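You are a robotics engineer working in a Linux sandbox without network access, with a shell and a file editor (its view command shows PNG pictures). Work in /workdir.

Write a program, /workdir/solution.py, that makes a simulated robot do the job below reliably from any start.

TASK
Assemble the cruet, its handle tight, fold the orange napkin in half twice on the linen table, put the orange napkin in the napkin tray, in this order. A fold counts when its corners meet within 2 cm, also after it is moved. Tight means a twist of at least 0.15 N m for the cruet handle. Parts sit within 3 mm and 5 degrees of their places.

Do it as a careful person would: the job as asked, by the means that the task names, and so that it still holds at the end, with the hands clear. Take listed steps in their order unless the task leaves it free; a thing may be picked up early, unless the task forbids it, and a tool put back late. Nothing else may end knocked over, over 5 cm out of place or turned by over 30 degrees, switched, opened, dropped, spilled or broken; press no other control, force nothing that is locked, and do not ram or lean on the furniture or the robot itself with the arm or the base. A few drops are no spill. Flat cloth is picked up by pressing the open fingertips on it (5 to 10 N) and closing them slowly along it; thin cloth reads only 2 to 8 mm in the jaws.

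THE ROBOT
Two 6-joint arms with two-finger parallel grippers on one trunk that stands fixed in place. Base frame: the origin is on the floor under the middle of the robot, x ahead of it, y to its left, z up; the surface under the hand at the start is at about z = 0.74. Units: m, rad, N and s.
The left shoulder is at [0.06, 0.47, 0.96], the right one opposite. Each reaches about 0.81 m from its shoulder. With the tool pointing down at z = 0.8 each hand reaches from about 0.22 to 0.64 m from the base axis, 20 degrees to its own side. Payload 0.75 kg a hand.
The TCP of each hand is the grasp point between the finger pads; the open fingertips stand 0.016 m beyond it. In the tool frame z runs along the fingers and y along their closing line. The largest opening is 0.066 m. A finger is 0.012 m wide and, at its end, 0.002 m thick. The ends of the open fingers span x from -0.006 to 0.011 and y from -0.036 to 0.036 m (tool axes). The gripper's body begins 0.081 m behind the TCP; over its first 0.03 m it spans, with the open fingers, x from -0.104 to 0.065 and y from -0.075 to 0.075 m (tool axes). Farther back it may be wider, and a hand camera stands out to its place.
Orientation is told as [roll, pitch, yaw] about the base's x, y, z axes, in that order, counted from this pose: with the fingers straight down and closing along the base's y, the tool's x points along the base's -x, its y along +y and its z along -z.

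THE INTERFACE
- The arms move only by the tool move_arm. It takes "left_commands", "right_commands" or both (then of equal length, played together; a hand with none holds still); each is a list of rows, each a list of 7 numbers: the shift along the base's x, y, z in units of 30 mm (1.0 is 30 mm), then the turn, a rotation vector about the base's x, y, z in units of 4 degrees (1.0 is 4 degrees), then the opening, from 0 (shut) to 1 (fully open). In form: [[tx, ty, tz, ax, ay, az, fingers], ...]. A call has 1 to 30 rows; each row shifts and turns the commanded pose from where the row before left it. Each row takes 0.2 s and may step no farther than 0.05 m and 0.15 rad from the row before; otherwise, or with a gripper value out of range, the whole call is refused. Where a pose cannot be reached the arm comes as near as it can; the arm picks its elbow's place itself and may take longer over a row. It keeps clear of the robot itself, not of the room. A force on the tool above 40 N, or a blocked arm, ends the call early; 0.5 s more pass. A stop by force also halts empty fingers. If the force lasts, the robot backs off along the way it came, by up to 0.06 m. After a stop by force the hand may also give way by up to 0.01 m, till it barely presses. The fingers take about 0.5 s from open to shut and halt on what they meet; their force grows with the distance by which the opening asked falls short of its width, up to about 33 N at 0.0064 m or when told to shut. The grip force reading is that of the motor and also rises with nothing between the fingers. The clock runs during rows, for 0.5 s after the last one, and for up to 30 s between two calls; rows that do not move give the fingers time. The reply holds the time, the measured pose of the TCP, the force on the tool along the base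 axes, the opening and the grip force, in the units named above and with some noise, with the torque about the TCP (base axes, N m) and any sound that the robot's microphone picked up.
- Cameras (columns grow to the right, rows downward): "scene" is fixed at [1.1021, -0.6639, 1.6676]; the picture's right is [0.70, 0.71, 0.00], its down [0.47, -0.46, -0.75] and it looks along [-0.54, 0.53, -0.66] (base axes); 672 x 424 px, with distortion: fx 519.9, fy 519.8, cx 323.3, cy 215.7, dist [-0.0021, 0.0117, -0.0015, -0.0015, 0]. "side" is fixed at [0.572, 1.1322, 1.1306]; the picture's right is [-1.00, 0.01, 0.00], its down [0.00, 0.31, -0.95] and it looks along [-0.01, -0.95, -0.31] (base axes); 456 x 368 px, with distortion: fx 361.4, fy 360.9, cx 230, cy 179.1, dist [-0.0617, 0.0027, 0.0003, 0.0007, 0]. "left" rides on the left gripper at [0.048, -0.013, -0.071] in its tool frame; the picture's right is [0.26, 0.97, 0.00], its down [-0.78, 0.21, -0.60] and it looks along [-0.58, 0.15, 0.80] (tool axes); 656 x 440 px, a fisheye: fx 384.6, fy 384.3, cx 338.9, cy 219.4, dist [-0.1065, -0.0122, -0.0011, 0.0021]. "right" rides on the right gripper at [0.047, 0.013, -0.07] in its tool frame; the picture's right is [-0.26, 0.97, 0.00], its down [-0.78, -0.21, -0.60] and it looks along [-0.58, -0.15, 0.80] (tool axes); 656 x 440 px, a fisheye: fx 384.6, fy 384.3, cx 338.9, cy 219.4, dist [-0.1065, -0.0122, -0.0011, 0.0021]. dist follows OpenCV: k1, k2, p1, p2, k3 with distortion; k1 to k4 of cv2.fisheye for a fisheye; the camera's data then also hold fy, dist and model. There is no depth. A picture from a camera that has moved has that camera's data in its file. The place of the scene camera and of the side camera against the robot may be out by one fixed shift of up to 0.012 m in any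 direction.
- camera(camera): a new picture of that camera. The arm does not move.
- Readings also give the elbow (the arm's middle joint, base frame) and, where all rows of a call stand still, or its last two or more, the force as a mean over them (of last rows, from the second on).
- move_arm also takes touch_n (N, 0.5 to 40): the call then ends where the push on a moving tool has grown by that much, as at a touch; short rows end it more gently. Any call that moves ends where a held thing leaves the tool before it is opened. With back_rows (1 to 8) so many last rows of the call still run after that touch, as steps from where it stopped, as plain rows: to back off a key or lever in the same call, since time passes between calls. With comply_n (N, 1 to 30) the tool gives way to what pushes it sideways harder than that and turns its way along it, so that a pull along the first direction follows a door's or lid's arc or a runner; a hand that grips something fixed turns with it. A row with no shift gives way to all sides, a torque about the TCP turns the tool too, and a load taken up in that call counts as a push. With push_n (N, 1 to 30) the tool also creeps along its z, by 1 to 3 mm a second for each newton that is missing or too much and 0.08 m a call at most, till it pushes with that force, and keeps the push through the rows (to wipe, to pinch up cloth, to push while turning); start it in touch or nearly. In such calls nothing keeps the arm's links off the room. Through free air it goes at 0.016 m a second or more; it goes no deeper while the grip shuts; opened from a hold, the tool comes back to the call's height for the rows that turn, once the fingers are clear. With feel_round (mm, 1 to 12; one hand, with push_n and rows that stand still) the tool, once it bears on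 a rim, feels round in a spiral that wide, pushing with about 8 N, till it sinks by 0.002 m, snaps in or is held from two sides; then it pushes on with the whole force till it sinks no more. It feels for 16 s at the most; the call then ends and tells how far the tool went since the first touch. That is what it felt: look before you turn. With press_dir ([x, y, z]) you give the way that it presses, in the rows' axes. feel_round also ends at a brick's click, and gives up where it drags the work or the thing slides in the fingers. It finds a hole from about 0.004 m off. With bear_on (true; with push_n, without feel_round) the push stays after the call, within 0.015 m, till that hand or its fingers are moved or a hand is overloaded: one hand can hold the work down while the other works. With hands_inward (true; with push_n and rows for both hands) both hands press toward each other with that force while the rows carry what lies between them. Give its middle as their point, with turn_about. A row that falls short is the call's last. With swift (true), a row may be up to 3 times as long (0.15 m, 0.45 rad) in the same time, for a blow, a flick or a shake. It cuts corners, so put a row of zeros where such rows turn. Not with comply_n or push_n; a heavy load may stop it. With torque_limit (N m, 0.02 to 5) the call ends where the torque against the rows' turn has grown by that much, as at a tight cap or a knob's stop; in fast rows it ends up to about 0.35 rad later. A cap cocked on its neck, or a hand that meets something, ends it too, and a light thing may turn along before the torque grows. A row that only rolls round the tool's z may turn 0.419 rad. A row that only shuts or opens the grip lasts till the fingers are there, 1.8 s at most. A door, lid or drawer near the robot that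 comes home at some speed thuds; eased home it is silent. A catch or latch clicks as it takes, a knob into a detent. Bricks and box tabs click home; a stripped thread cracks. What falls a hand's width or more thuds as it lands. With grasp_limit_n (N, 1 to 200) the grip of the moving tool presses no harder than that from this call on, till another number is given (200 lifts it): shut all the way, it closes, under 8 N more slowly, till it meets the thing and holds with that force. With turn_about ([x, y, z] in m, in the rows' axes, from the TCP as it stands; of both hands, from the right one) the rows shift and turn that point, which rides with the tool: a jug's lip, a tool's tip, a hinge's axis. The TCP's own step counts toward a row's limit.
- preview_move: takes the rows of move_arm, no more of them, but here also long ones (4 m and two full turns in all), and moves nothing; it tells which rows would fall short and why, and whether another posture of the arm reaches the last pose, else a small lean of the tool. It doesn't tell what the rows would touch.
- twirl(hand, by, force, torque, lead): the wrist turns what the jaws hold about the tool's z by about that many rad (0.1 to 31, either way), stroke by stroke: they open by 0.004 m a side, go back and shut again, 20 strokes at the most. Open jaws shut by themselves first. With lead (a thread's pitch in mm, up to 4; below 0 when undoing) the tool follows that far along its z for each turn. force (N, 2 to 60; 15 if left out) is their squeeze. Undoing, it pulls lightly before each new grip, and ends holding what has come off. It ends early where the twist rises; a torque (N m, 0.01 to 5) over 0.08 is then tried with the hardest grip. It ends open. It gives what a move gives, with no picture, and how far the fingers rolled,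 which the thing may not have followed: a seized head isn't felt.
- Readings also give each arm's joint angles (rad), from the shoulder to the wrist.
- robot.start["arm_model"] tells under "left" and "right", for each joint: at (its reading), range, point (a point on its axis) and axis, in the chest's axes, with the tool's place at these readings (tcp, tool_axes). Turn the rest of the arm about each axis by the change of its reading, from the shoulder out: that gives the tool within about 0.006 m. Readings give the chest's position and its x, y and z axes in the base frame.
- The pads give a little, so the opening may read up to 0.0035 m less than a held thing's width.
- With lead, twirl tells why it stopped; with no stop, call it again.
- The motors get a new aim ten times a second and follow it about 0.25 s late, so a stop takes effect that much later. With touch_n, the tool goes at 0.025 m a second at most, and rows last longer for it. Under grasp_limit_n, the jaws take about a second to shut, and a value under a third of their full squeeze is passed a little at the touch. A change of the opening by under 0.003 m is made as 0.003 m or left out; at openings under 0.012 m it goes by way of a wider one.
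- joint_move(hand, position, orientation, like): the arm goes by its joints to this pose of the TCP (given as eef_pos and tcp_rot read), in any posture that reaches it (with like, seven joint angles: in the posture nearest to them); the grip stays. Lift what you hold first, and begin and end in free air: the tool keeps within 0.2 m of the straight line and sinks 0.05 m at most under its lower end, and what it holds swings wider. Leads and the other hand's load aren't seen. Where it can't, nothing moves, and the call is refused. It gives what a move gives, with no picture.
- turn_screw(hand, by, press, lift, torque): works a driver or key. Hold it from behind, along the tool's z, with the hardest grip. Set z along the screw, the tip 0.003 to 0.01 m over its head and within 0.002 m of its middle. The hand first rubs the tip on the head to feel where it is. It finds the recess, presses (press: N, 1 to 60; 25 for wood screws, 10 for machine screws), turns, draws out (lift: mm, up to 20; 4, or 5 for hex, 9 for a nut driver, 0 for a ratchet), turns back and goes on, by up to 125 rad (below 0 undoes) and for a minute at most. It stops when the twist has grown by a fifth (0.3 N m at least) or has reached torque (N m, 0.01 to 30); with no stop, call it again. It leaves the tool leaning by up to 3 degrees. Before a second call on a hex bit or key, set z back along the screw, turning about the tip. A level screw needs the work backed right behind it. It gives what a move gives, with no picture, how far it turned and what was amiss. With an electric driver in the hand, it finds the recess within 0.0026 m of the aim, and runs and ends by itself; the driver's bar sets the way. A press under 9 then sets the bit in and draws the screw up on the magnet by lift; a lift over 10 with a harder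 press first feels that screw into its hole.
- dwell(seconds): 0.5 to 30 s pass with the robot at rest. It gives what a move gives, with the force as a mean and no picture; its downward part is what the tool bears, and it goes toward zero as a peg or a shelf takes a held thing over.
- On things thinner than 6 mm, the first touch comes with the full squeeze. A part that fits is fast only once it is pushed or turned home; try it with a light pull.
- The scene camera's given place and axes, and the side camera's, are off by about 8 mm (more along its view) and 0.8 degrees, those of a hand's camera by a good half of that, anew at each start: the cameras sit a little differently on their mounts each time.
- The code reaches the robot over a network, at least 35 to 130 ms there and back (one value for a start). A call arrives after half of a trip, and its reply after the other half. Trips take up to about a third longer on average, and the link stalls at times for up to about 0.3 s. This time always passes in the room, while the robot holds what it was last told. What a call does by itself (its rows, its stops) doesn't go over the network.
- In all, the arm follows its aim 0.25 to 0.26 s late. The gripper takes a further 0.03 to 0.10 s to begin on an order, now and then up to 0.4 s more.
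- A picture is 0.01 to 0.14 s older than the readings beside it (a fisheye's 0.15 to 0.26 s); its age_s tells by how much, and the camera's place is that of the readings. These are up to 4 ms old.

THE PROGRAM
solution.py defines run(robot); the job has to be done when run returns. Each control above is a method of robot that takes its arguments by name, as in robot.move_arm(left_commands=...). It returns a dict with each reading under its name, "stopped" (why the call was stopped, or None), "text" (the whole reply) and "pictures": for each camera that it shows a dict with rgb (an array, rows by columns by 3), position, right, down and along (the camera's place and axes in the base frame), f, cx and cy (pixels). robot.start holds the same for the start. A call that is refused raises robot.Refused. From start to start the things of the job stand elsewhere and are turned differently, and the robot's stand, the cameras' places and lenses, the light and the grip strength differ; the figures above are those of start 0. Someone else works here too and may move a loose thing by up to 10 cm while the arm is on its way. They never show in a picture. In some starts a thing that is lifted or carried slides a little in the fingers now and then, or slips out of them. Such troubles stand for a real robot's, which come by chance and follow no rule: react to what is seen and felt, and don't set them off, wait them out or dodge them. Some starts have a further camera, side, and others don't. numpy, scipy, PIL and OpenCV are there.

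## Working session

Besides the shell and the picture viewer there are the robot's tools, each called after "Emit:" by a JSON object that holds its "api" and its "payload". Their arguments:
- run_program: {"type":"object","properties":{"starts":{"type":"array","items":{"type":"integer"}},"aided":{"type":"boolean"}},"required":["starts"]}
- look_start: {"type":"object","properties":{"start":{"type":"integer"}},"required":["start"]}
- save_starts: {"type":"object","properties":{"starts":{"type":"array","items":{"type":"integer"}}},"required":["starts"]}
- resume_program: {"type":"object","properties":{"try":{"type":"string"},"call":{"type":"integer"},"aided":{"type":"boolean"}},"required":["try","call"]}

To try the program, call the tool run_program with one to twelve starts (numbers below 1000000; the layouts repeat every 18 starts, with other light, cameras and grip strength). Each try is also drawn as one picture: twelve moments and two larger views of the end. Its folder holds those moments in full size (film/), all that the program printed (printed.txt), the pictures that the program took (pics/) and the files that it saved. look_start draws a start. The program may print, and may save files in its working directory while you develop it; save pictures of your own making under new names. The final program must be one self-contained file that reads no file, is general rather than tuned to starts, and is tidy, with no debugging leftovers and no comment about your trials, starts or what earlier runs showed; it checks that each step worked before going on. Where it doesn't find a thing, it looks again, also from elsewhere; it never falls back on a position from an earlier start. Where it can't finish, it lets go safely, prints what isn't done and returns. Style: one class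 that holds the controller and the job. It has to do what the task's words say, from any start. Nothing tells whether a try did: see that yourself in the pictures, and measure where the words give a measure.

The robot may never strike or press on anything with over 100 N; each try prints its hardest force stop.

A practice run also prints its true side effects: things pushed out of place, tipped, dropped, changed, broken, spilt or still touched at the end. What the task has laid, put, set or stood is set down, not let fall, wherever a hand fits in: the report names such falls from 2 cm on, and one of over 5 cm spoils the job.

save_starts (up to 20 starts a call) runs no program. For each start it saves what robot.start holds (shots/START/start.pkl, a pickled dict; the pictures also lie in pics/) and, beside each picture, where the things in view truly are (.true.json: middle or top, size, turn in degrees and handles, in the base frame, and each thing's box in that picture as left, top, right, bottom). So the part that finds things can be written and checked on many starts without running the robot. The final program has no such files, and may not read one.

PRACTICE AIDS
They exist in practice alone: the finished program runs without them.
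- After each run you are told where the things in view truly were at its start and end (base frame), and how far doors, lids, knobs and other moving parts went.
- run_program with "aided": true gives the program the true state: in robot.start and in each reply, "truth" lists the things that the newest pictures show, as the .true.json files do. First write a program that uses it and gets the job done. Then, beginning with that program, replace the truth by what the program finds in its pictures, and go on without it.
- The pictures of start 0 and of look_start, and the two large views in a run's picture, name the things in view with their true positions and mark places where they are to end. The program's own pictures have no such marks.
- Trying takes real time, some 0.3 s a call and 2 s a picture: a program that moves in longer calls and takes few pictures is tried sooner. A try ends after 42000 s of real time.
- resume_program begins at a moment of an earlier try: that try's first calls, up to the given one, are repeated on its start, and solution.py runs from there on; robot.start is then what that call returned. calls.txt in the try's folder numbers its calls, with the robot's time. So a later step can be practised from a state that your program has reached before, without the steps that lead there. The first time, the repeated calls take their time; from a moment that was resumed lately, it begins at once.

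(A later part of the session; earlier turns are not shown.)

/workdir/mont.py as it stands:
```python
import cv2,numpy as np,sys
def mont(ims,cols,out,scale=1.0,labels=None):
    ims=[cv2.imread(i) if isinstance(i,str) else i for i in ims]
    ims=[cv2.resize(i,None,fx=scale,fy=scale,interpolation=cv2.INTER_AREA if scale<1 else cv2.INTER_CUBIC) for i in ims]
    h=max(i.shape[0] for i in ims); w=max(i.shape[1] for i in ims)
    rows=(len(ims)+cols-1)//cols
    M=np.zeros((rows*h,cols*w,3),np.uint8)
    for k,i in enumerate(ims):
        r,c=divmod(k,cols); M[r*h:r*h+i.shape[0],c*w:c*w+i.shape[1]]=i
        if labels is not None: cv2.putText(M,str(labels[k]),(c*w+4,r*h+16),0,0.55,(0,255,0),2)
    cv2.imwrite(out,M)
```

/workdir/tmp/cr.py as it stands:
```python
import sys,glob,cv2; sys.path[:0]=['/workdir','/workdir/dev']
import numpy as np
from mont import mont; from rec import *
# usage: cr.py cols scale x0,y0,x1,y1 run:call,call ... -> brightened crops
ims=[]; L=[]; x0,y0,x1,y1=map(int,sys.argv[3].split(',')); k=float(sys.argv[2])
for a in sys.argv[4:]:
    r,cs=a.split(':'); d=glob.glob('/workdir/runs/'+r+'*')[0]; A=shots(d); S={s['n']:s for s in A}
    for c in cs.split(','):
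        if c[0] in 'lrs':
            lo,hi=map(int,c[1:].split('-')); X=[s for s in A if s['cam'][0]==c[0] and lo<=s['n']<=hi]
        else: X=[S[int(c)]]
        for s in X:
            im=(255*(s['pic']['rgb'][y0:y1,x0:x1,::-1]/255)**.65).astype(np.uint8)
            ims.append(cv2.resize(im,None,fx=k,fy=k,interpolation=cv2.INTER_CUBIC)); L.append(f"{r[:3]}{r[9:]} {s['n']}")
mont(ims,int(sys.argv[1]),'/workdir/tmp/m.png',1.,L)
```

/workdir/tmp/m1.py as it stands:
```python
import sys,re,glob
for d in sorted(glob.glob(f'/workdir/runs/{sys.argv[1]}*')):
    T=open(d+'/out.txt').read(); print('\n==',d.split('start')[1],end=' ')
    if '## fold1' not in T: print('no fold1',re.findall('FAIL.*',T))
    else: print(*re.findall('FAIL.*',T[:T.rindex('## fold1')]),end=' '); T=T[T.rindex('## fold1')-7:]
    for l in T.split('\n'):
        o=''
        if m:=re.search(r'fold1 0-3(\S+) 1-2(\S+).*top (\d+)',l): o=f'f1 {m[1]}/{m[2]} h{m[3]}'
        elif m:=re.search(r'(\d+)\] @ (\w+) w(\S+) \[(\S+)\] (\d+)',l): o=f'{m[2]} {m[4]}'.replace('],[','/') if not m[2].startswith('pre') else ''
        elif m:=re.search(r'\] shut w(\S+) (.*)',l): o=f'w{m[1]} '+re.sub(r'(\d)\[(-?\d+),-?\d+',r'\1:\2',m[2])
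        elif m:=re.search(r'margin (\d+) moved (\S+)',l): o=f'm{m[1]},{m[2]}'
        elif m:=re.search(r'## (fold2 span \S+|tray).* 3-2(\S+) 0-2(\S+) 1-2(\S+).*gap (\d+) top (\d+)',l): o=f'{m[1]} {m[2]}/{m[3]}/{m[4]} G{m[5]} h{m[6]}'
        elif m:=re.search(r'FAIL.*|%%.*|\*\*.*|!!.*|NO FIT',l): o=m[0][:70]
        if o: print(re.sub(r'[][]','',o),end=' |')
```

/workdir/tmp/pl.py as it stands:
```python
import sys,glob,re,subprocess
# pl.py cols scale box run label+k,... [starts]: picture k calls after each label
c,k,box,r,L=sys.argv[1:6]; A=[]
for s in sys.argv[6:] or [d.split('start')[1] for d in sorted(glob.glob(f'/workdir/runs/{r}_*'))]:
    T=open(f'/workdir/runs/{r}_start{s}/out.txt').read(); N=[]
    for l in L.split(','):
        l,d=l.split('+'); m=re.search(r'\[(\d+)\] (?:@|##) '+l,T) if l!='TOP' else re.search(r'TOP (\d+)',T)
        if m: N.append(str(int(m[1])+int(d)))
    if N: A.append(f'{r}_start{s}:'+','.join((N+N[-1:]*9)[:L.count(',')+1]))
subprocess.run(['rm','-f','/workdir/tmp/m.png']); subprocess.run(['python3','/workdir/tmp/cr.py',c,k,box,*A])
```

Emit:
{"api": "run_program", "payload": {"starts": [67,68,80,92,93,94], "aided": true}}

```text
start 67: the program ran to its end; ended at 333 s after 245 calls; force stops 0; side effects: none; picture: runs/238_start67/film.png
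truly, at the start (base frame, m): salt pot middle [0.355, -0.272, 0.775], turned -90.0 degrees; pepper pot middle [0.355, -0.342, 0.775], turned -90.0 degrees; oregano pot middle [0.433, -0.45, 0.775], turned -90.0 degrees; mustard pot middle [0.352, -0.418, 0.775], turned -90.0 degrees; cruet column middle [0.5, -0.45, 0.771], turned -90.0 degrees; cruet handle middle [0.55, -0.42, 0.764], turned -90.0 degrees; orange napkin middle [0.399, -0.019, 0.741], its own corners [[0.197, 0.131, 0.741], [0.252, -0.22, 0.741], [0.599, -0.165, 0.741], [0.546, 0.177, 0.741]], 98% lying open; linen table top [0.545, -0.02, 0.74], turned -90.0 degrees; napkin tray top [0.445, 0.32, 0.745], turned -90.0 degrees; cruet tray middle [0.445, -0.36, 0.746], turned -90.0 degrees; cruet stand middle [0.489, -0.324, 0.783], turned -90.0 degrees
truly, at the end (base frame, m): salt pot middle [0.355, -0.272, 0.775], turned -90.0 degrees; pepper pot middle [0.355, -0.342, 0.775], turned -90.0 degrees; oregano pot middle [0.433, -0.45, 0.775], turned -90.0 degrees; mustard pot middle [0.352, -0.418, 0.775], turned -90.0 degrees; cruet column middle [0.5, -0.45, 0.771], turned -90.0 degrees; cruet handle middle [0.55, -0.42, 0.764], turned -90.0 degrees; orange napkin middle [0.429, 0.327, 0.749], its own corners [[0.526, 0.253, 0.749], [0.514, 0.249, 0.746], [0.519, 0.251, 0.746], [0.514, 0.249, 0.748]], 25% lying open; linen table top [0.545, -0.02, 0.74], turned -90.0 degrees; napkin tray top [0.445, 0.32, 0.745], turned -90.0 degrees; napkin tray middle [0.445, 0.32, 0.755], turned -90.0 degrees; cruet tray middle [0.445, -0.36, 0.746], turned -90.0 degrees; cruet stand middle [0.489, -0.324, 0.783], turned -90.0 degrees

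start 68: the program ran to its end; ended at 332 s after 248 calls; force stops 0; side effects: none; picture: runs/238_start68/film.png
truly, at the start (base frame, m): salt pot middle [0.355, -0.272, 0.775], turned -90.0 degrees; pepper pot middle [0.355, -0.342, 0.775], turned -90.0 degrees; oregano pot middle [0.433, -0.45, 0.775], turned -90.0 degrees; mustard pot middle [0.352, -0.418, 0.775], turned -90.0 degrees; cruet column middle [0.5, -0.45, 0.771], turned -90.0 degrees; cruet handle middle [0.55, -0.42, 0.764], turned -90.0 degrees; orange napkin middle [0.408, -0.038, 0.741], its own corners [[0.241, 0.151, 0.741], [0.223, -0.205, 0.741], [0.574, -0.222, 0.741], [0.592, 0.124, 0.741]], 98% lying open; linen table top [0.545, -0.02, 0.74], turned -90.0 degrees; napkin tray top [0.445, 0.32, 0.745], turned -90.0 degrees; cruet tray middle [0.445, -0.36, 0.746], turned -90.0 degrees; cruet stand middle [0.489, -0.324, 0.783], turned -90.0 degrees; napkin tray middle [0.445, 0.32, 0.755], turned -90.0 degrees
truly, at the end (base frame, m): salt pot middle [0.355, -0.272, 0.775], turned -90.0 degrees; pepper pot middle [0.355, -0.342, 0.775], turned -90.0 degrees; oregano pot middle [0.433, -0.45, 0.775], turned -90.0 degrees; mustard pot middle [0.352, -0.418, 0.775], turned -90.0 degrees; cruet column middle [0.5, -0.45, 0.771], turned -90.0 degrees; cruet handle middle [0.55, -0.42, 0.764], turned -90.0 degrees; orange napkin middle [0.435, 0.315, 0.748], its own corners [[0.532, 0.242, 0.749], [0.509, 0.227, 0.747], [0.514, 0.226, 0.746], [0.513, 0.23, 0.748]], 26% lying open; linen table top [0.545, -0.02, 0.74], turned -90.0 degrees; napkin tray top [0.445, 0.32, 0.745], turned -90.0 degrees; napkin tray middle [0.445, 0.32, 0.755], turned -90.0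 degrees; cruet tray middle [0.445, -0.36, 0.746], turned -90.0 degrees; cruet stand middle [0.489, -0.324, 0.783], turned -90.0 degrees

start 80: the program ran to its end; ended at 353 s after 248 calls; force stops 0; side effects: none; picture: runs/238_start80/film.png
truly, at the start (base frame, m): salt pot middle [0.355, -0.272, 0.775], turned -90.0 degrees; pepper pot middle [0.355, -0.342, 0.775], turned -90.0 degrees; oregano pot middle [0.433, -0.45, 0.775], turned -90.0 degrees; mustard pot middle [0.352, -0.418, 0.775], turned -90.0 degrees; cruet column middle [0.5, -0.45, 0.771], turned -90.0 degrees; cruet handle middle [0.55, -0.42, 0.764], turned -90.0 degrees; orange napkin middle [0.472, -0.046, 0.741], its own corners [[0.296, 0.134, 0.741], [0.296, -0.222, 0.741], [0.647, -0.221, 0.741], [0.647, 0.125, 0.741]], 97% lying open; linen table top [0.545, -0.02, 0.74], turned -90.0 degrees; napkin tray top [0.445, 0.32, 0.745], turned -90.0 degrees; cruet tray middle [0.445, -0.36, 0.746], turned -90.0 degrees; cruet stand middle [0.489, -0.324, 0.783], turned -90.0 degrees; napkin tray middle [0.445, 0.32, 0.755], turned -90.0 degrees
truly, at the end (base frame, m): salt pot middle [0.355, -0.272, 0.775], turned -90.0 degrees; pepper pot middle [0.355, -0.342, 0.775], turned -90.0 degrees; oregano pot middle [0.433, -0.45, 0.775], turned -90.0 degrees; mustard pot middle [0.352, -0.418, 0.775], turned -90.0 degrees; cruet column middle [0.5, -0.45, 0.771], turned -90.0 degrees; cruet handle middle [0.55, -0.42, 0.764], turned -90.0 degrees; orange napkin middle [0.431, 0.321, 0.749], its own corners [[0.513, 0.238, 0.749], [0.512, 0.242, 0.747], [0.521, 0.241, 0.746], [0.492, 0.221, 0.747]], 27% lying open; linen table top [0.545, -0.02, 0.74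], turned -90.0 degrees; napkin tray top [0.445, 0.32, 0.745], turned -90.0 degrees; napkin tray middle [0.445, 0.32, 0.755], turned -90.0 degrees; cruet tray middle [0.445, -0.36, 0.746], turned -90.0 degrees; cruet stand middle [0.489, -0.324, 0.783], turned -90.0 degrees

start 92: the program ran to its end; ended at 305 s after 237 calls; force stops 0; side effects: none; picture: runs/238_start92/film.png
truly, at the start (base frame, m): salt pot middle [0.355, -0.272, 0.775], turned -90.0 degrees; pepper pot middle [0.355, -0.342, 0.775], turned -90.0 degrees; oregano pot middle [0.433, -0.45, 0.775], turned -90.0 degrees; mustard pot middle [0.352, -0.418, 0.775], turned -90.0 degrees; cruet column middle [0.5, -0.45, 0.771], turned -90.0 degrees; cruet handle middle [0.55, -0.42, 0.764], turned -90.0 degrees; orange napkin middle [0.46, -0.042, 0.741], its own corners [[0.285, 0.139, 0.741], [0.283, -0.217, 0.741], [0.634, -0.218, 0.741], [0.637, 0.128, 0.741]], 97% lying open; linen table top [0.545, -0.02, 0.74], turned -90.0 degrees; napkin tray top [0.445, 0.32, 0.745], turned -90.0 degrees; cruet stand middle [0.489, -0.324, 0.783], turned -90.0 degrees; cruet tray middle [0.445, -0.36, 0.746], turned -90.0 degrees; napkin tray middle [0.445, 0.32, 0.755], turned -90.0 degrees
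truly, at the end (base frame, m): salt pot middle [0.355, -0.272, 0.775], turned -90.0 degrees; pepper pot middle [0.355, -0.342, 0.775], turned -90.0 degrees; oregano pot middle [0.433, -0.45, 0.775], turned -90.0 degrees; mustard pot middle [0.352, -0.418, 0.775], turned -90.0 degrees; cruet column middle [0.5, -0.45, 0.771], turned -90.0 degrees; cruet handle middle [0.55, -0.42, 0.764], turned -90.0 degrees; orange napkin middle [0.412, -0.029, 0.747], its own corners [[0.364, -0.069, 0.752], [0.518, -0.148, 0.742], [0.524, -0.155, 0.741], [0.357, -0.079, 0.751]], 34% lying open; linen table top [0.545, -0.02, 0.74], turned -90.0 degrees; napkin tray top [0.445, 0.32, 0.745], turned -90.0 degrees; napkin tray middle [0.445, 0.32, 0.755], turned -90.0 degrees; cruet tray middle [0.445, -0.36, 0.746], turned -90.0 degrees; cruet stand middle [0.489, -0.324, 0.783], turned -90.0 degrees

start 93: the program ran to its end; ended at 375 s after 263 calls; force stops 0; side effects: none; picture: runs/238_start93/film.png
truly, at the start (base frame, m): salt pot middle [0.355, -0.272, 0.775], turned -90.0 degrees; pepper pot middle [0.355, -0.342, 0.775], turned -90.0 degrees; oregano pot middle [0.433, -0.45, 0.775], turned -90.0 degrees; mustard pot middle [0.352, -0.418, 0.775], turned -90.0 degrees; cruet column middle [0.5, -0.45, 0.771], turned -90.0 degrees; cruet handle middle [0.55, -0.42, 0.764], turned -90.0 degrees; orange napkin middle [0.42, -0.032, 0.741], its own corners [[0.253, 0.156, 0.741], [0.235, -0.2, 0.741], [0.586, -0.216, 0.741], [0.603, 0.131, 0.741]], 98% lying open; linen table top [0.545, -0.02, 0.74], turned -90.0 degrees; napkin tray top [0.445, 0.32, 0.745], turned -90.0 degrees; cruet tray middle [0.445, -0.36, 0.746], turned -90.0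 degrees; cruet stand middle [0.489, -0.324, 0.783], turned -90.0 degrees; napkin tray middle [0.445, 0.32, 0.755], turned -90.0 degrees
truly, at the end (base frame, m): salt pot middle [0.355, -0.272, 0.775], turned -90.0 degrees; pepper pot middle [0.355, -0.342, 0.775], turned -90.0 degrees; oregano pot middle [0.433, -0.45, 0.775], turned -90.0 degrees; mustard pot middle [0.352, -0.418, 0.775], turned -90.0 degrees; cruet column middle [0.5, -0.45, 0.771], turned -90.0 degrees; cruet handle middle [0.55, -0.42, 0.764], turned -90.0 degrees; orange napkin middle [0.521, -0.031, 0.744], its own corners [[0.357, 0.037, 0.741], [0.617, -0.176, 0.741], [0.625, -0.177, 0.741], [0.357, 0.029, 0.741]], 42% lying open; linen table top [0.545, -0.02, 0.74], turned -90.0 degrees; napkin tray top [0.445, 0.32, 0.745], turned -90.0 degrees; napkin tray middle [0.445, 0.32, 0.755], turned -90.0 degrees; cruet tray middle [0.445, -0.36, 0.746], turned -90.0 degrees; cruet stand middle [0.489, -0.324, 0.783], turned -90.0 degrees

start 94: the program ran to its end; ended at 329 s after 245 calls; force stops 0; side effects: none; picture: runs/238_start94/film.png
truly, at the start (base frame, m): salt pot middle [0.355, -0.272, 0.775], turned -90.0 degrees; pepper pot middle [0.355, -0.342, 0.775], turned -90.0 degrees; oregano pot middle [0.433, -0.45, 0.775], turned -90.0 degrees; mustard pot middle [0.352, -0.418, 0.775], turned -90.0 degrees; cruet column middle [0.5, -0.45, 0.771], turned -90.0 degrees; cruet handle middle [0.55, -0.42, 0.764], turned -90.0 degrees; orange napkin middle [0.414, -0.021, 0.741], its own corners [[0.21, 0.126, 0.741], [0.27, -0.225, 0.741], [0.616, -0.164, 0.741], [0.558, 0.178, 0.741]], 98% lying open; linen table top [0.545, -0.02, 0.74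], turned -90.0 degrees; napkin tray top [0.445, 0.32, 0.745], turned -90.0 degrees; cruet stand middle [0.489, -0.324, 0.783], turned -90.0 degrees; cruet tray middle [0.445, -0.36, 0.746], turned -90.0 degrees; napkin tray middle [0.445, 0.32, 0.755], turned -90.0 degrees
truly, at the end (base frame, m): salt pot middle [0.355, -0.272, 0.775], turned -90.0 degrees; pepper pot middle [0.355, -0.342, 0.775], turned -90.0 degrees; oregano pot middle [0.433, -0.45, 0.775], turned -90.0 degrees; mustard pot middle [0.352, -0.418, 0.775], turned -90.0 degrees; cruet column middle [0.5, -0.45, 0.771], turned -90.0 degrees; cruet handle middle [0.55, -0.42, 0.764], turned -90.0 degrees; orange napkin middle [0.442, 0.334, 0.748], its own corners [[0.536, 0.265, 0.75], [0.527, 0.249, 0.747], [0.53, 0.248, 0.746], [0.521, 0.256, 0.749]], 26% lying open; linen table top [0.545, -0.02, 0.74], turned -90.0 degrees; napkin tray top [0.445, 0.32, 0.745], turned -90.0 degrees; napkin tray middle [0.445, 0.32, 0.755], turned -90.0 degrees; cruet tray middle [0.445, -0.36, 0.746], turned -90.0 degrees; cruet stand middle [0.489, -0.324, 0.783], turned -90.0 degrees
```

```bash
cd /workdir; python3 tmp/m1.py 238; python3 tmp/pl.py 6 0.4 0,0,656,440 238 prer+1,prel+1,TOP+0
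```

```text
== 67  f1 1,3/-7,5 h14 |flat -7,-4,1/-4,-5,1 |w405,25 r  |m21,0 |w22,23 l  |%% K 34,25 |free -3,30,1/-2,29,1 |m20,0 |w20,20 r 0:-12,-32 3:-9,-30 |m27,0 |w20,20 l  |fold2 span 0.126 3,-7/7,-7/-5,-6 G12 h24 |w661,50 r  |m27,-52 |w23,49 l  |tray -5,-2/7,2/-5,-2 G13 h27 |
== 68  f1 1,1/-1,3 h9 |flat -5,1,1/-5,0,1 |w399,18 r  |m26,0 |w24,18 l  |%% K 40,23 |free 5,31,2/4,28,1 |m18,0 |w21,18 r 0:-19,-28 3:-10,-31 |m29,0 |w18,18 l  |fold2 span 0.125 5,6/16,15/-4,-1 G26 h21 |w657,75 r  |m29,-49 |w24,75 l  |tray -1,4/18,16/-5,1 G28 h24 |
== 80  f1 5,3/-2,7 h12 |flat -5,0,1/-2,-5,1 |w401,69 r  |m24,0 |w78,27 l  |%% K 38,23 |free 6,31,2/6,23,1 |m19,8 |w78,24 r 0:-12,-21 3:10,-23 |m29,-13 |w23,23 l  |fold2 span 0.142 -16,-18/-5,-2/-9,-2 G24 h21 |w655,29 r  |m29,-22 |w34,27 l  |tray -29,-20/-8,-3/-9,1 G35 h30 |
== 92  f1 12,2/4,5 h14 |flat -5,2,1/-3,-10,1 |w396,0 r  |FAIL set_down the napkin is not in the fingers |flat -5,4,2/-4,-10,1 |w396,20 r  |m25,0 |w0,20 l  |m21,12 |w20,20 l  |%% K 14,-28 |free 19,20,2/10,8,1 |m19,9 |** 180 out of reach, approached as far as the arm can: row 7 (row 7: |w20,24 r 0:3,-20 3:11,-29 |** 197 out of reach, approached as far as the arm can: row 1 (row 1: |m24,-8 |w32,24 l  |** 202 out of reach, approached as far as the arm can: row 1 (row 1: |** 206 out of reach, approached as far as the arm can: row 4 (row 4: |** 210 out of reach, approached as far as the arm can: row 1 (row 1: |fold2 span 0.109 -182,20/-179,31/-8,5 G184 h37 |** 215 out of reach, approached as far as the arm can: row 1 (row 1: |FAIL set_down the napkin is not seen to lie folded twice |
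== 93  f1 -1,3/-6,8 h13 |flat -6,3,1/-3,4,1 |w401,75 r  |m23,0 |w31,24 l  |%% K 42,25 |free 4,37,1/5,33,1 |m13,0 |w20,17 r 0:-20,-23 |FAIL set_down a layer of the napkin has stayed on the table |flat -5,5,1/2,1,1 |w598,20 r  |m22,6 |w20,20 l  |%% K 89,14 |free 20,38,1/23,31,1 |m20,0 |w20,0 r  |m17,0 |w20,0 r  |FAIL set_down a corner of the napkin could not be gripped |flat -10,11,1/-5,5,1 |** 231 out of reach, approached as far as the arm can: row 3 (row 3: |** 232 out of reach, approached as far as the arm can: row 3 (row 3: |** 233 out of reach, approached as far as the arm can: row 3 (row 3: |** 234 out of reach, approached as far as the arm can: row 3 (row 3: |** 235 out of reach, approached as far as the arm can: row 4 (row 4: |** 236 out of reach, approached as far as the arm can: row 5 (row 5: |** 239 out of reach, approached as far as the arm can: row 4 (row 4: |w544,0 r  |FAIL set_down the napkin is not in the fingers |flat -10,11,1/-5,5,1 |** 256 out of reach, approached as far as the arm can: row 2 (row 2: |w544,0 r  |FAIL set_down the napkin is not in the fingers |
== 94  f1 1,4/-5,4 h9 |flat -4,0,1/1,-1,1 |w398,24 r  |m25,0 |w24,24 l  |%% K 39,17 |free 5,26,1/7,22,1 |m22,0 |w20,20 r 0:-21,-26 3:-8,-29 |m26,0 |w20,20 l  |fold2 span 0.131 1,1/6,5/-4,-3 G13 h23 |w660,31 r  |m26,-32 |w24,27 l  |tray -9,8/6,17/-3,1 G19 h26 |
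```

View /workdir/tmp/m.png

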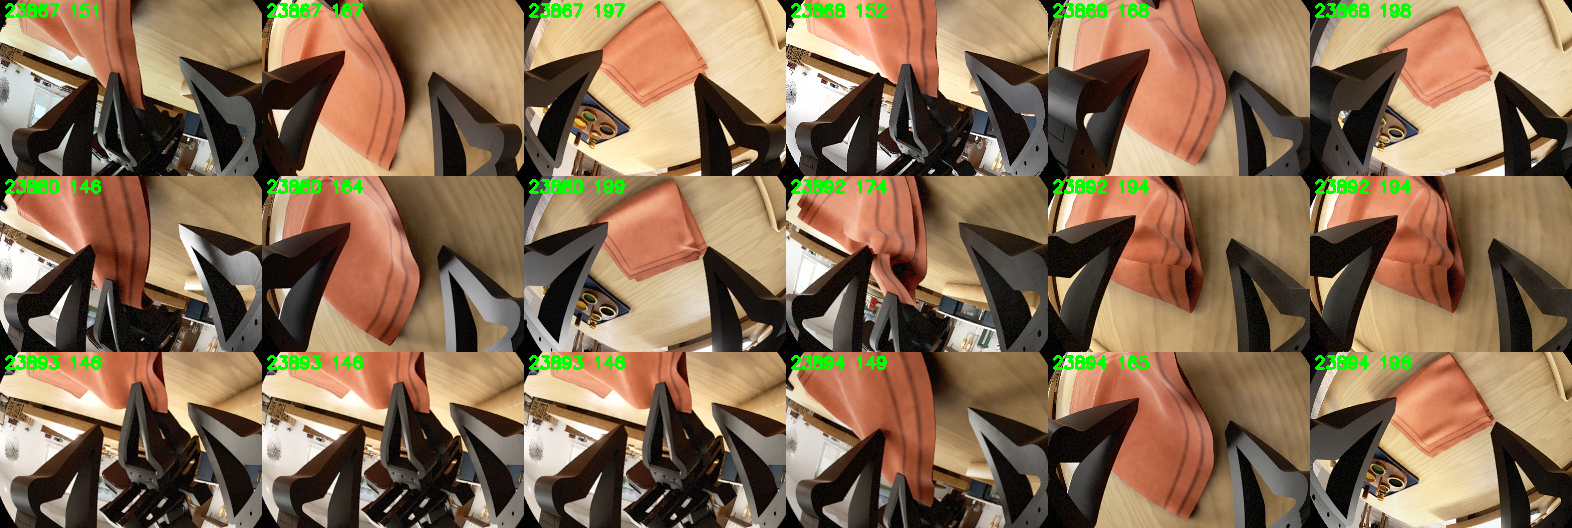

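```bash
cd /workdir; for s in 67 68 80 93 94; do echo $s; grep -A6 '@ free' runs/238_start$s/out.txt | grep -v SAVED | head -6 | cut -c1-120; done; python3 tmp/cr.py 4 0.6 0,0,656,440 238_start80:r143-151 238_start93:r143-162 238_start68:r149-156 238_start67:r148-155 237_start80:r158-167
```

```text
67
[145] @ free w[22,599] [[-3,30,1],[-2,29,1]] 35
[149] fit 1.08 moved [-8,5] -100 true 0[-1,0] 3[0,-1]
[150] @ prer
[153] margin 20 moved 0 tip [23,21,8] 0[10,-4,28] 3[13,-5,26]
[155] shut w[20,20] r 0[-12,3,-32] 3[-9,3,-30]
68
[146] @ free w[27,600] [[5,31,2],[4,28,1]] 37
[150] fit 1.06 moved [-11,4] -50 true 0[-3,5] 3[-1,1]
[151] @ prer
[154] margin 18 moved 0 tip [23,23,10] 0[10,3,32] 3[13,-5,28]
[156] shut w[21,18] r 0[-19,2,-28] 3[-10,3,-31]
80
[140] @ free w[78,602] [[6,31,2],[6,23,1]] 31
[144] fit 1.06 moved [-9,2] -50 true 0[2,8] 3[5,-1]
[145] @ prer
[150] margin 19 moved 8 tip [20,22,8] 0[7,16,29] 3[17,-1,24]
[152] shut w[78,24] r 0[-12,0,-21] 3[10,0,-23]
93
[140] @ free w[31,598] [[4,37,1],[5,33,1]] 31
[144] fit 1.02 moved [-15,5] -50 true 0[-1,10] 3[3,2]
[145] @ prer
[148] margin 13 moved 0 tip [21,21,8] 0[7,9,27] 3[0,12,1]
[150] shut w[20,17] r 0[-20,3,-23]
--
94
[143] @ free w[24,598] [[5,26,1],[7,22,1]] 30
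[147] fit 1.06 moved [-9,4] 0 true 0[-3,7] 3[2,0]
[148] @ prer
[151] margin 22 moved 0 tip [23,18,7] 0[7,6,29] 3[13,-3,24]
[153] shut w[20,20] r 0[-21,2,-26] 3[-8,2,-29]
```

View /workdir/tmp/m.png

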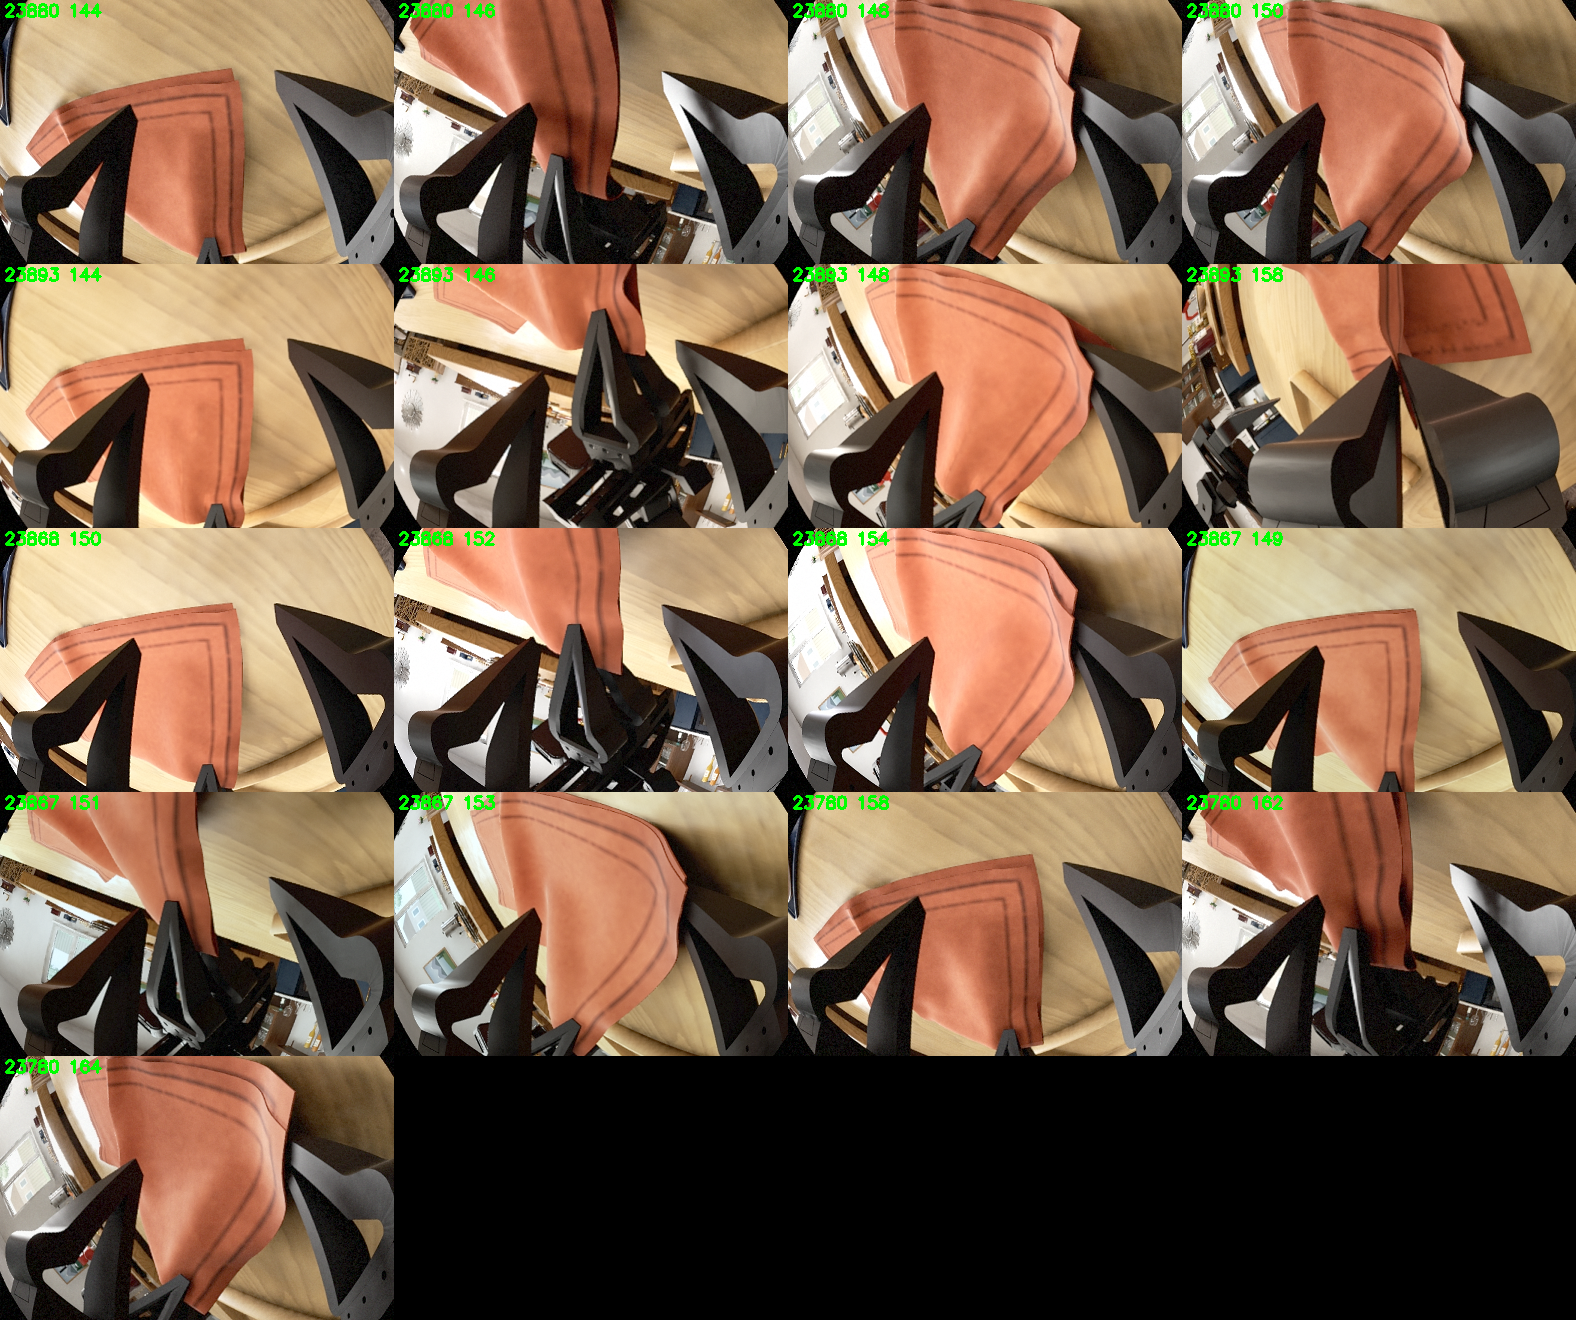

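```bash
cd /workdir; for d in runs/23[4-8]_start*; do echo -n "${d:5} "; grep -m1 -B4 '## fold1' $d/out.txt | grep -E 'fit|drop|fold1' | sed -E 's/\[[0-9]+\] //; s/fit [0-9.]+ moved \S+ \S+ true//; s/drop w\S+//; s/## fold1//; s/ z \S+ gap \S+//' | tr '\n' ' '; echo; done
```

```text
234_start67  3[0,-2] 2[3,1]  3[0,0] 2[4,2]  r 1[8,-1,-31] at[27,-152,12] l 0[22,-2,-27] at[30,158,13]   0-3[3,6] 1-2[-4,6] top 8 
234_start75  3[4,0] 2[6,3]  3[4,2] 2[4,3]  r 1[15,0,-29] at[33,-151,13] l 0[14,0,-32] at[36,162,15]   0-3[-4,2] 1-2[-5,6] top 14 
234_start80  3[-1,-2] 2[0,-1]  3[-1,-2] 2[0,-1]  r 1[19,4,-30] at[28,-157,12] l 0[12,-3,-31] at[29,157,15]   0-3[-2,-1] 1-2[-2,1] top 7 
234_start81  3[-1,1] 2[2,2]  3[-1,1] 2[1,2]  r 1[13,3,-29] at[27,-152,12] l 0[23,-8,-28] at[32,154,15]   0-3[2,1] 1-2[-2,6] top 9 
235_start67  3[0,-1] 2[3,1]  3[0,0] 2[2,1]  r 1[13,1,-31] at[36,-148,13] l 0[27,-4,-25] at[30,154,14]   0-3[1,3] 1-2[-3,9] top 6 
235_start68  3[4,1] 2[0,2]  3[3,1] 2[-1,1]  r 1[19,4,-30] at[31,-154,14] l 0[12,1,-29] at[29,160,14]   0-3[-1,-2] 1-2[0,1] top 5 
235_start75  3[5,3] 2[4,3]  3[3,2] 2[5,2]  r 1[18,2,-28] at[29,-152,13] l 0[11,2,-32] at[36,161,14]   0-3[-3,-2] 1-2[0,2] top 9 
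235_start80  3[-2,-1] 2[0,0]  3[-1,-1] 2[-1,-1]  r 1[16,4,-31] at[26,-155,13] l 0[20,-5,-26] at[29,153,15]   0-3[0,0] 1-2[-3,4] top 8 
235_start81  3[-2,0] 2[3,1]  3[-4,0] 2[3,1]  r 1[13,1,-30] at[29,-151,13] l 0[27,-8,-26] at[37,152,14]   0-3[9,5] 1-2[-1,8] top 13 
235_start88  3[2,2] 2[2,4]  3[4,2] 2[1,4]  r 1[14,2,-28] at[28,-154,13] l 0[12,0,-30] at[30,162,14]   0-3[-3,0] 1-2[-1,0] top 4 
236_start67  3[0,2] 2[3,4]  3[0,1] 2[2,2]  r 1[9,0,-28] at[23,-156,13] l 0[22,0,-27] at[27,155,15]   0-3[0,2] 1-2[-6,4] top 14 
236_start68  3[3,0] 2[-1,1]  3[4,1] 2[-2,1]  r 1[17,4,-30] at[26,-154,12] l 0[13,3,-33] at[39,158,14]   0-3[-3,-1] 1-2[-3,3] top 10 
236_start75  3[4,2] 2[5,2]  3[2,3] 2[6,3]  r 1[16,-1,-28] at[31,-149,14] l 0[17,0,-30] at[37,163,15]   0-3[3,2] 1-2[0,5] top 10 
236_start80  3[0,-2] 2[1,-2]  3[0,-2] 2[-1,-2]  r 1[19,4,-29] at[26,-157,13] l 0[11,-3,-30] at[35,156,15]   0-3[-5,-4] 1-2[-2,0] top 5 
236_start81  3[-2,1] 2[2,2]  3[-1,1] 2[1,2]  r 1[10,2,-28] at[28,-156,12] l 0[19,-7,-31] at[36,154,15]   0-3[3,2] 1-2[-2,6] top 10 
236_start88  3[3,2] 2[2,3]  3[1,2] 2[3,2]  r 1[13,0,-31] at[28,-157,16] l 0[14,0,-45] at[31,154,15]   0-3[40,-4] 1-2[45,2] top 15 
237_start67  3[1,-1] 2[2,1]  3[2,2] 2[3,2]  r 1[15,0,-31] at[34,-147,13] l 0[21,0,-27] at[31,160,16]   0-3[-1,3] 1-2[-5,8] top 12 
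237_start68  3[2,2] 2[0,2]  3[2,1] 2[1,1]  r 1[11,1,-30] at[27,-156,13] l 0[10,1,-34] at[35,159,16]   0-3[-6,-3] 1-2[0,0] top 5 
237_start75  3[4,1] 2[4,3]  3[2,0] 2[4,1]  r 1[12,-1,-27] at[26,-160,11] l 0[12,1,-27] at[27,161,14]   0-3[-1,-1] 1-2[-4,2] top 6 
237_start80  3[0,-2] 2[1,0]  3[0,-3] 2[1,-1]  r 1[16,3,-30] at[24,-160,12] l 0[14,-3,-32] at[30,152,15]   0-3[-3,-2] 1-2[-8,0] top 15 
237_start81  3[-1,-1] 2[1,0]  3[-2,-1] 2[0,0]  r 1[20,3,-31] at[29,-152,11] l 0[13,-5,-31] at[28,159,14]   0-3[-3,1] 1-2[-1,2] top 6 
237_start88  3[4,3] 2[4,4]  3[4,2] 2[3,3]  r 1[9,0,-29] at[29,-159,13] l 0[18,0,-31] at[31,159,15]   0-3[-4,0] 1-2[-1,3] top 6 
238_start67  3[0,2] 2[5,2]  3[0,1] 2[5,2]  r 1[5,-1,-28] at[28,-153,12] l 0[27,-7,-31] at[31,148,14]   0-3[1,3] 1-2[-7,5] top 14 
238_start68  3[2,2] 2[0,3]  3[3,1] 2[-1,1]  r 1[11,1,-28] at[27,-158,13] l 0[21,-1,-27] at[30,152,13]   0-3[1,1] 1-2[-1,3] top 9 
238_start80  3[-1,-1] 2[-1,0]  3[0,-1] 2[-2,-1]  r 1[15,5,-30] at[28,-152,12] l 0[22,-5,-27] at[35,153,15]   0-3[5,3] 1-2[-2,7] top 12 
238_start92  3[-7,0] 2[-5,0]  3[-6,0] 2[-4,0]  r 1[18,7,-30] at[33,-151,12] l 0[6,-6,-29] at[41,166,14]   0-3[12,2] 1-2[4,5] top 14 
238_start93  3[4,1] 2[2,2]  3[3,1] 2[2,1]  r 1[15,2,-29] at[25,-150,13] l 0[22,0,-26] at[27,155,14]   0-3[-1,3] 1-2[-6,8] top 13 
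238_start94  3[2,0] 2[1,3]  3[4,1] 2[2,3]  r 1[13,2,-26] at[25,-154,13] l 0[19,0,-28] at[31,157,14]   0-3[1,4] 1-2[-5,4] top 9 
```

```bash
cd /workdir; cat > tmp/r1.py <<'E'
import sys,re,glob,numpy as np
R=[]
for d in sorted(glob.glob('/workdir/runs/2[0-9][0-9]_*')):
    try: T=open(d+'/out.txt').read()
    except: continue
    if '## fold1' not in T or 'SAVED take' not in T or int(d[14:17])<208: continue
    T=T[:T.index('\n',T.index('## fold1'))]
    if 'FAIL' in T: continue
    T=T[T.rindex('SAVED take'):]
    M=re.findall(r'margin (\d+) moved (\S+)',T); sp=re.search(r'span (\d+) \S+ l 0\[(-?\d+),-?\d+,(-?\d+)\] r 1\[(-?\d+),-?\d+,(-?\d+)',T)
    F=re.findall(r'fit \S+ moved \[(-?\d+),(-?\d+)\] (-?\d+)',T[T.index('SAVED hang'):]); D=re.search(r'drop \S+ r 1\[(-?\d+),-?\d+,(-?\d+)\] at\[(-?\d+),(-?\d+),\d+\] l 0\[(-?\d+),-?\d+,(-?\d+)\] at\[(-?\d+),(-?\d+)',T)
    f=re.search(r'fold1 0-3\[(-?\d+),(-?\d+)\] 1-2\[(-?\d+),(-?\d+)',T)
    if not(sp and D and len(F)==3 and len(M)==2): continue
    R.append([*M[0],*M[1],*sp.groups(),*F[0],*F[1],*D.groups(),*f.groups()])
R=np.array(R,float); N='mr vr ml vl span lx lz rx rz a0 a1 a2 b0 b1 b2 Rx Rz RX RY Lx Lz LX LY x03 y03 x12 y12'.split(); V=dict(zip(N,R.T)); print(len(R))
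print(*[f'{n} {V[n].mean():.1f}±{V[n].std():.1f}' for n in N],sep='; ')
def reg(y,*xs):
    Y=eval(y,dict(V)); X=np.array([eval(x,dict(V)) for x in xs]).T; X=X-X.mean(0); c=np.linalg.lstsq(X,Y-Y.mean(),rcond=None)[0]
    print(y,f'{Y.mean():.1f} sd {Y.std():.1f} -> {(Y-X@c).std():.1f}',dict(zip(xs,c.round(2).tolist())))
for a in sys.argv[1:]: reg(*a.split())
E
python3 tmp/r1.py 'Lx ml vl' 'Rx mr vr' 'Lx ml mr span' 'Rx ml mr span' '(y03+y12)/2 b1' '(y03+y12)/2 b1 a2 b2' '(y03+y12)/2 b1 span ml mr' '(y03+y12)/2 Lx Rx LY RY' 'x03 (y03+y12)/2' 'x03 Lx Lz LX LY RX RY Rx' 'x03 b1 span ml mr LX RX' 'x03 span' 'x03 span+ml+mr' 'x03 b1 a2' 'x03-x12 (y03+y12)/2 LX-RX'; for d in runs/238* runs/208*; do grep -E '## (fold2|held3|held4|tray)' $d/out.txt | sed -E 's/.*(fold2|held3|held4|tray)( span \S+)? 3-2(\S+) 0-2(\S+).*/\1 \3\4/' | tr '\n' ' '; echo; done
```

```text
129
mr 25.8±2.9; vr 3.1±3.5; ml 24.9±2.3; vl -6.7±4.3; span 313.8±6.7; lx 16.1±5.7; lz -28.4±2.7; rx 15.2±4.2; rz -28.4±3.5; a0 -10.0±3.3; a1 -3.5±16.0; a2 -25.1±17.5; b0 0.2±0.9; b1 -0.5±4.1; b2 -8.8±11.1; Rx 15.1±4.3; Rz -28.8±3.3; RX 27.9±2.8; RY -153.0±3.8; Lx 16.9±5.8; Lz -28.2±2.7; LX 31.2±3.6; LY 157.5±4.2; x03 -0.3±3.2; y03 0.7±2.4; x12 -2.5±2.8; y12 3.8±2.7
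Lx 16.9 sd 5.8 -> 5.1 {'ml': 1.06, 'vl': 0.06}
Rx 15.1 sd 4.3 -> 3.2 {'mr': 1.09, 'vr': 0.1}
Lx 16.9 sd 5.8 -> 3.0 {'ml': 0.02, 'mr': -0.82, 'span': -0.78}
Rx 15.1 sd 4.3 -> 3.1 {'ml': 0.1, 'mr': 0.93, 'span': -0.07}
(y03+y12)/2 2.3 sd 2.4 -> 2.4 {'b1': -0.02}
(y03+y12)/2 2.3 sd 2.4 -> 2.4 {'b1': 0.07, 'a2': 0.04, 'b2': -0.02}
(y03+y12)/2 2.3 sd 2.4 -> 1.7 {'b1': -0.07, 'span': -0.32, 'ml': -0.28, 'mr': -0.29}
(y03+y12)/2 2.3 sd 2.4 -> 1.4 {'Lx': 0.2, 'Rx': -0.21, 'LY': 0.0, 'RY': 0.31}
x03 -0.3 sd 3.2 -> 2.5 {'(y03+y12)/2': 0.83}
x03 -0.3 sd 3.2 -> 2.4 {'Lx': 0.08, 'Lz': 0.59, 'LX': 0.47, 'LY': 0.04, 'RX': -0.1, 'RY': 0.24, 'Rx': -0.25}
x03 -0.3 sd 3.2 -> 2.6 {'b1': 0.07, 'span': -0.36, 'ml': -0.64, 'mr': -0.55, 'LX': 0.32, 'RX': 0.21}
x03 -0.3 sd 3.2 -> 3.1 {'span': -0.13}
x03 -0.3 sd 3.2 -> 2.9 {'span+ml+mr': -0.24}
x03 -0.3 sd 3.2 -> 3.2 {'b1': 0.13, 'a2': 0.03}
x03-x12 2.2 sd 4.4 -> 2.5 {'(y03+y12)/2': 1.41, 'LX-RX': 0.32}
fold2 [3,-7][7,-7] held3 [2,-6][7,-7] held4 [2,1][9,3] tray [-5,-2][7,2] 
fold2 [5,6][16,15] held3 [5,4][17,14] held4 [3,7][17,16] tray [-1,4][18,16] 
fold2 [-16,-18][-5,-2] held3 [-23,-17][-5,-1] held4 [-24,-15][-5,-1] tray [-29,-20][-8,-3] 
fold2 [-182,20][-179,31] 

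fold2 [1,1][6,5] held3 [0,5][7,7] held4 [-3,14][4,18] tray [-9,8][6,17] 
fold2 [-1,-5][2,-3] held3 [-1,-7][2,-4] held4 [-2,-1][2,2] tray [-5,1][1,3] 
fold2 [-1,-4][4,-3] held3 [-2,-4][3,-5] held4 [-5,-1][1,-1] tray [-6,2][1,2] 
fold2 [-7,-10][5,13] held3 [-6,-11][7,12] held4 [-9,-9][5,16] tray [-14,-7][9,15] 
fold2 [-149,164][-2,-3] held3 [-118,163][0,-3] held3 [-106,122][9,4] held3 [-97,150][13,3] held3 [-84,159][15,5] 
fold2 [3,1][6,1] held3 [2,1][6,0] held4 [0,6][6,6] tray [-2,6][5,8] 
fold2 [-5,2][0,1] held3 [-5,2][0,1] held4 [-7,6][-1,4] tray [-6,6][1,6] 
fold2 [-3,-5][-3,-6] held3 [-5,-4][-3,-7] held4 [-6,-2][-2,-3] tray [-6,-1][-1,-1] 
fold2 [-20,-18][-4,5] held3 [-20,-15][-4,6] held4 [-19,-18][-4,3] tray [-28,-18][-5,7] 
fold2 [-6,-5][6,2] held3 [-6,-6][6,2] held4 [-8,-4][5,3] tray [-12,-3][5,5] 
fold2 [6,4][6,1] held3 [4,0][6,0] held4 [0,8][3,8] tray [-3,8][3,9] 
fold2 [-2,8][10,19] held3 [-1,8][12,17] held4 [-1,8][12,18] tray [-5,3][14,18] 
fold2 [3,9][6,3] held3 [4,8][6,2] held4 [1,10][4,6] tray [2,9][4,8] 
```

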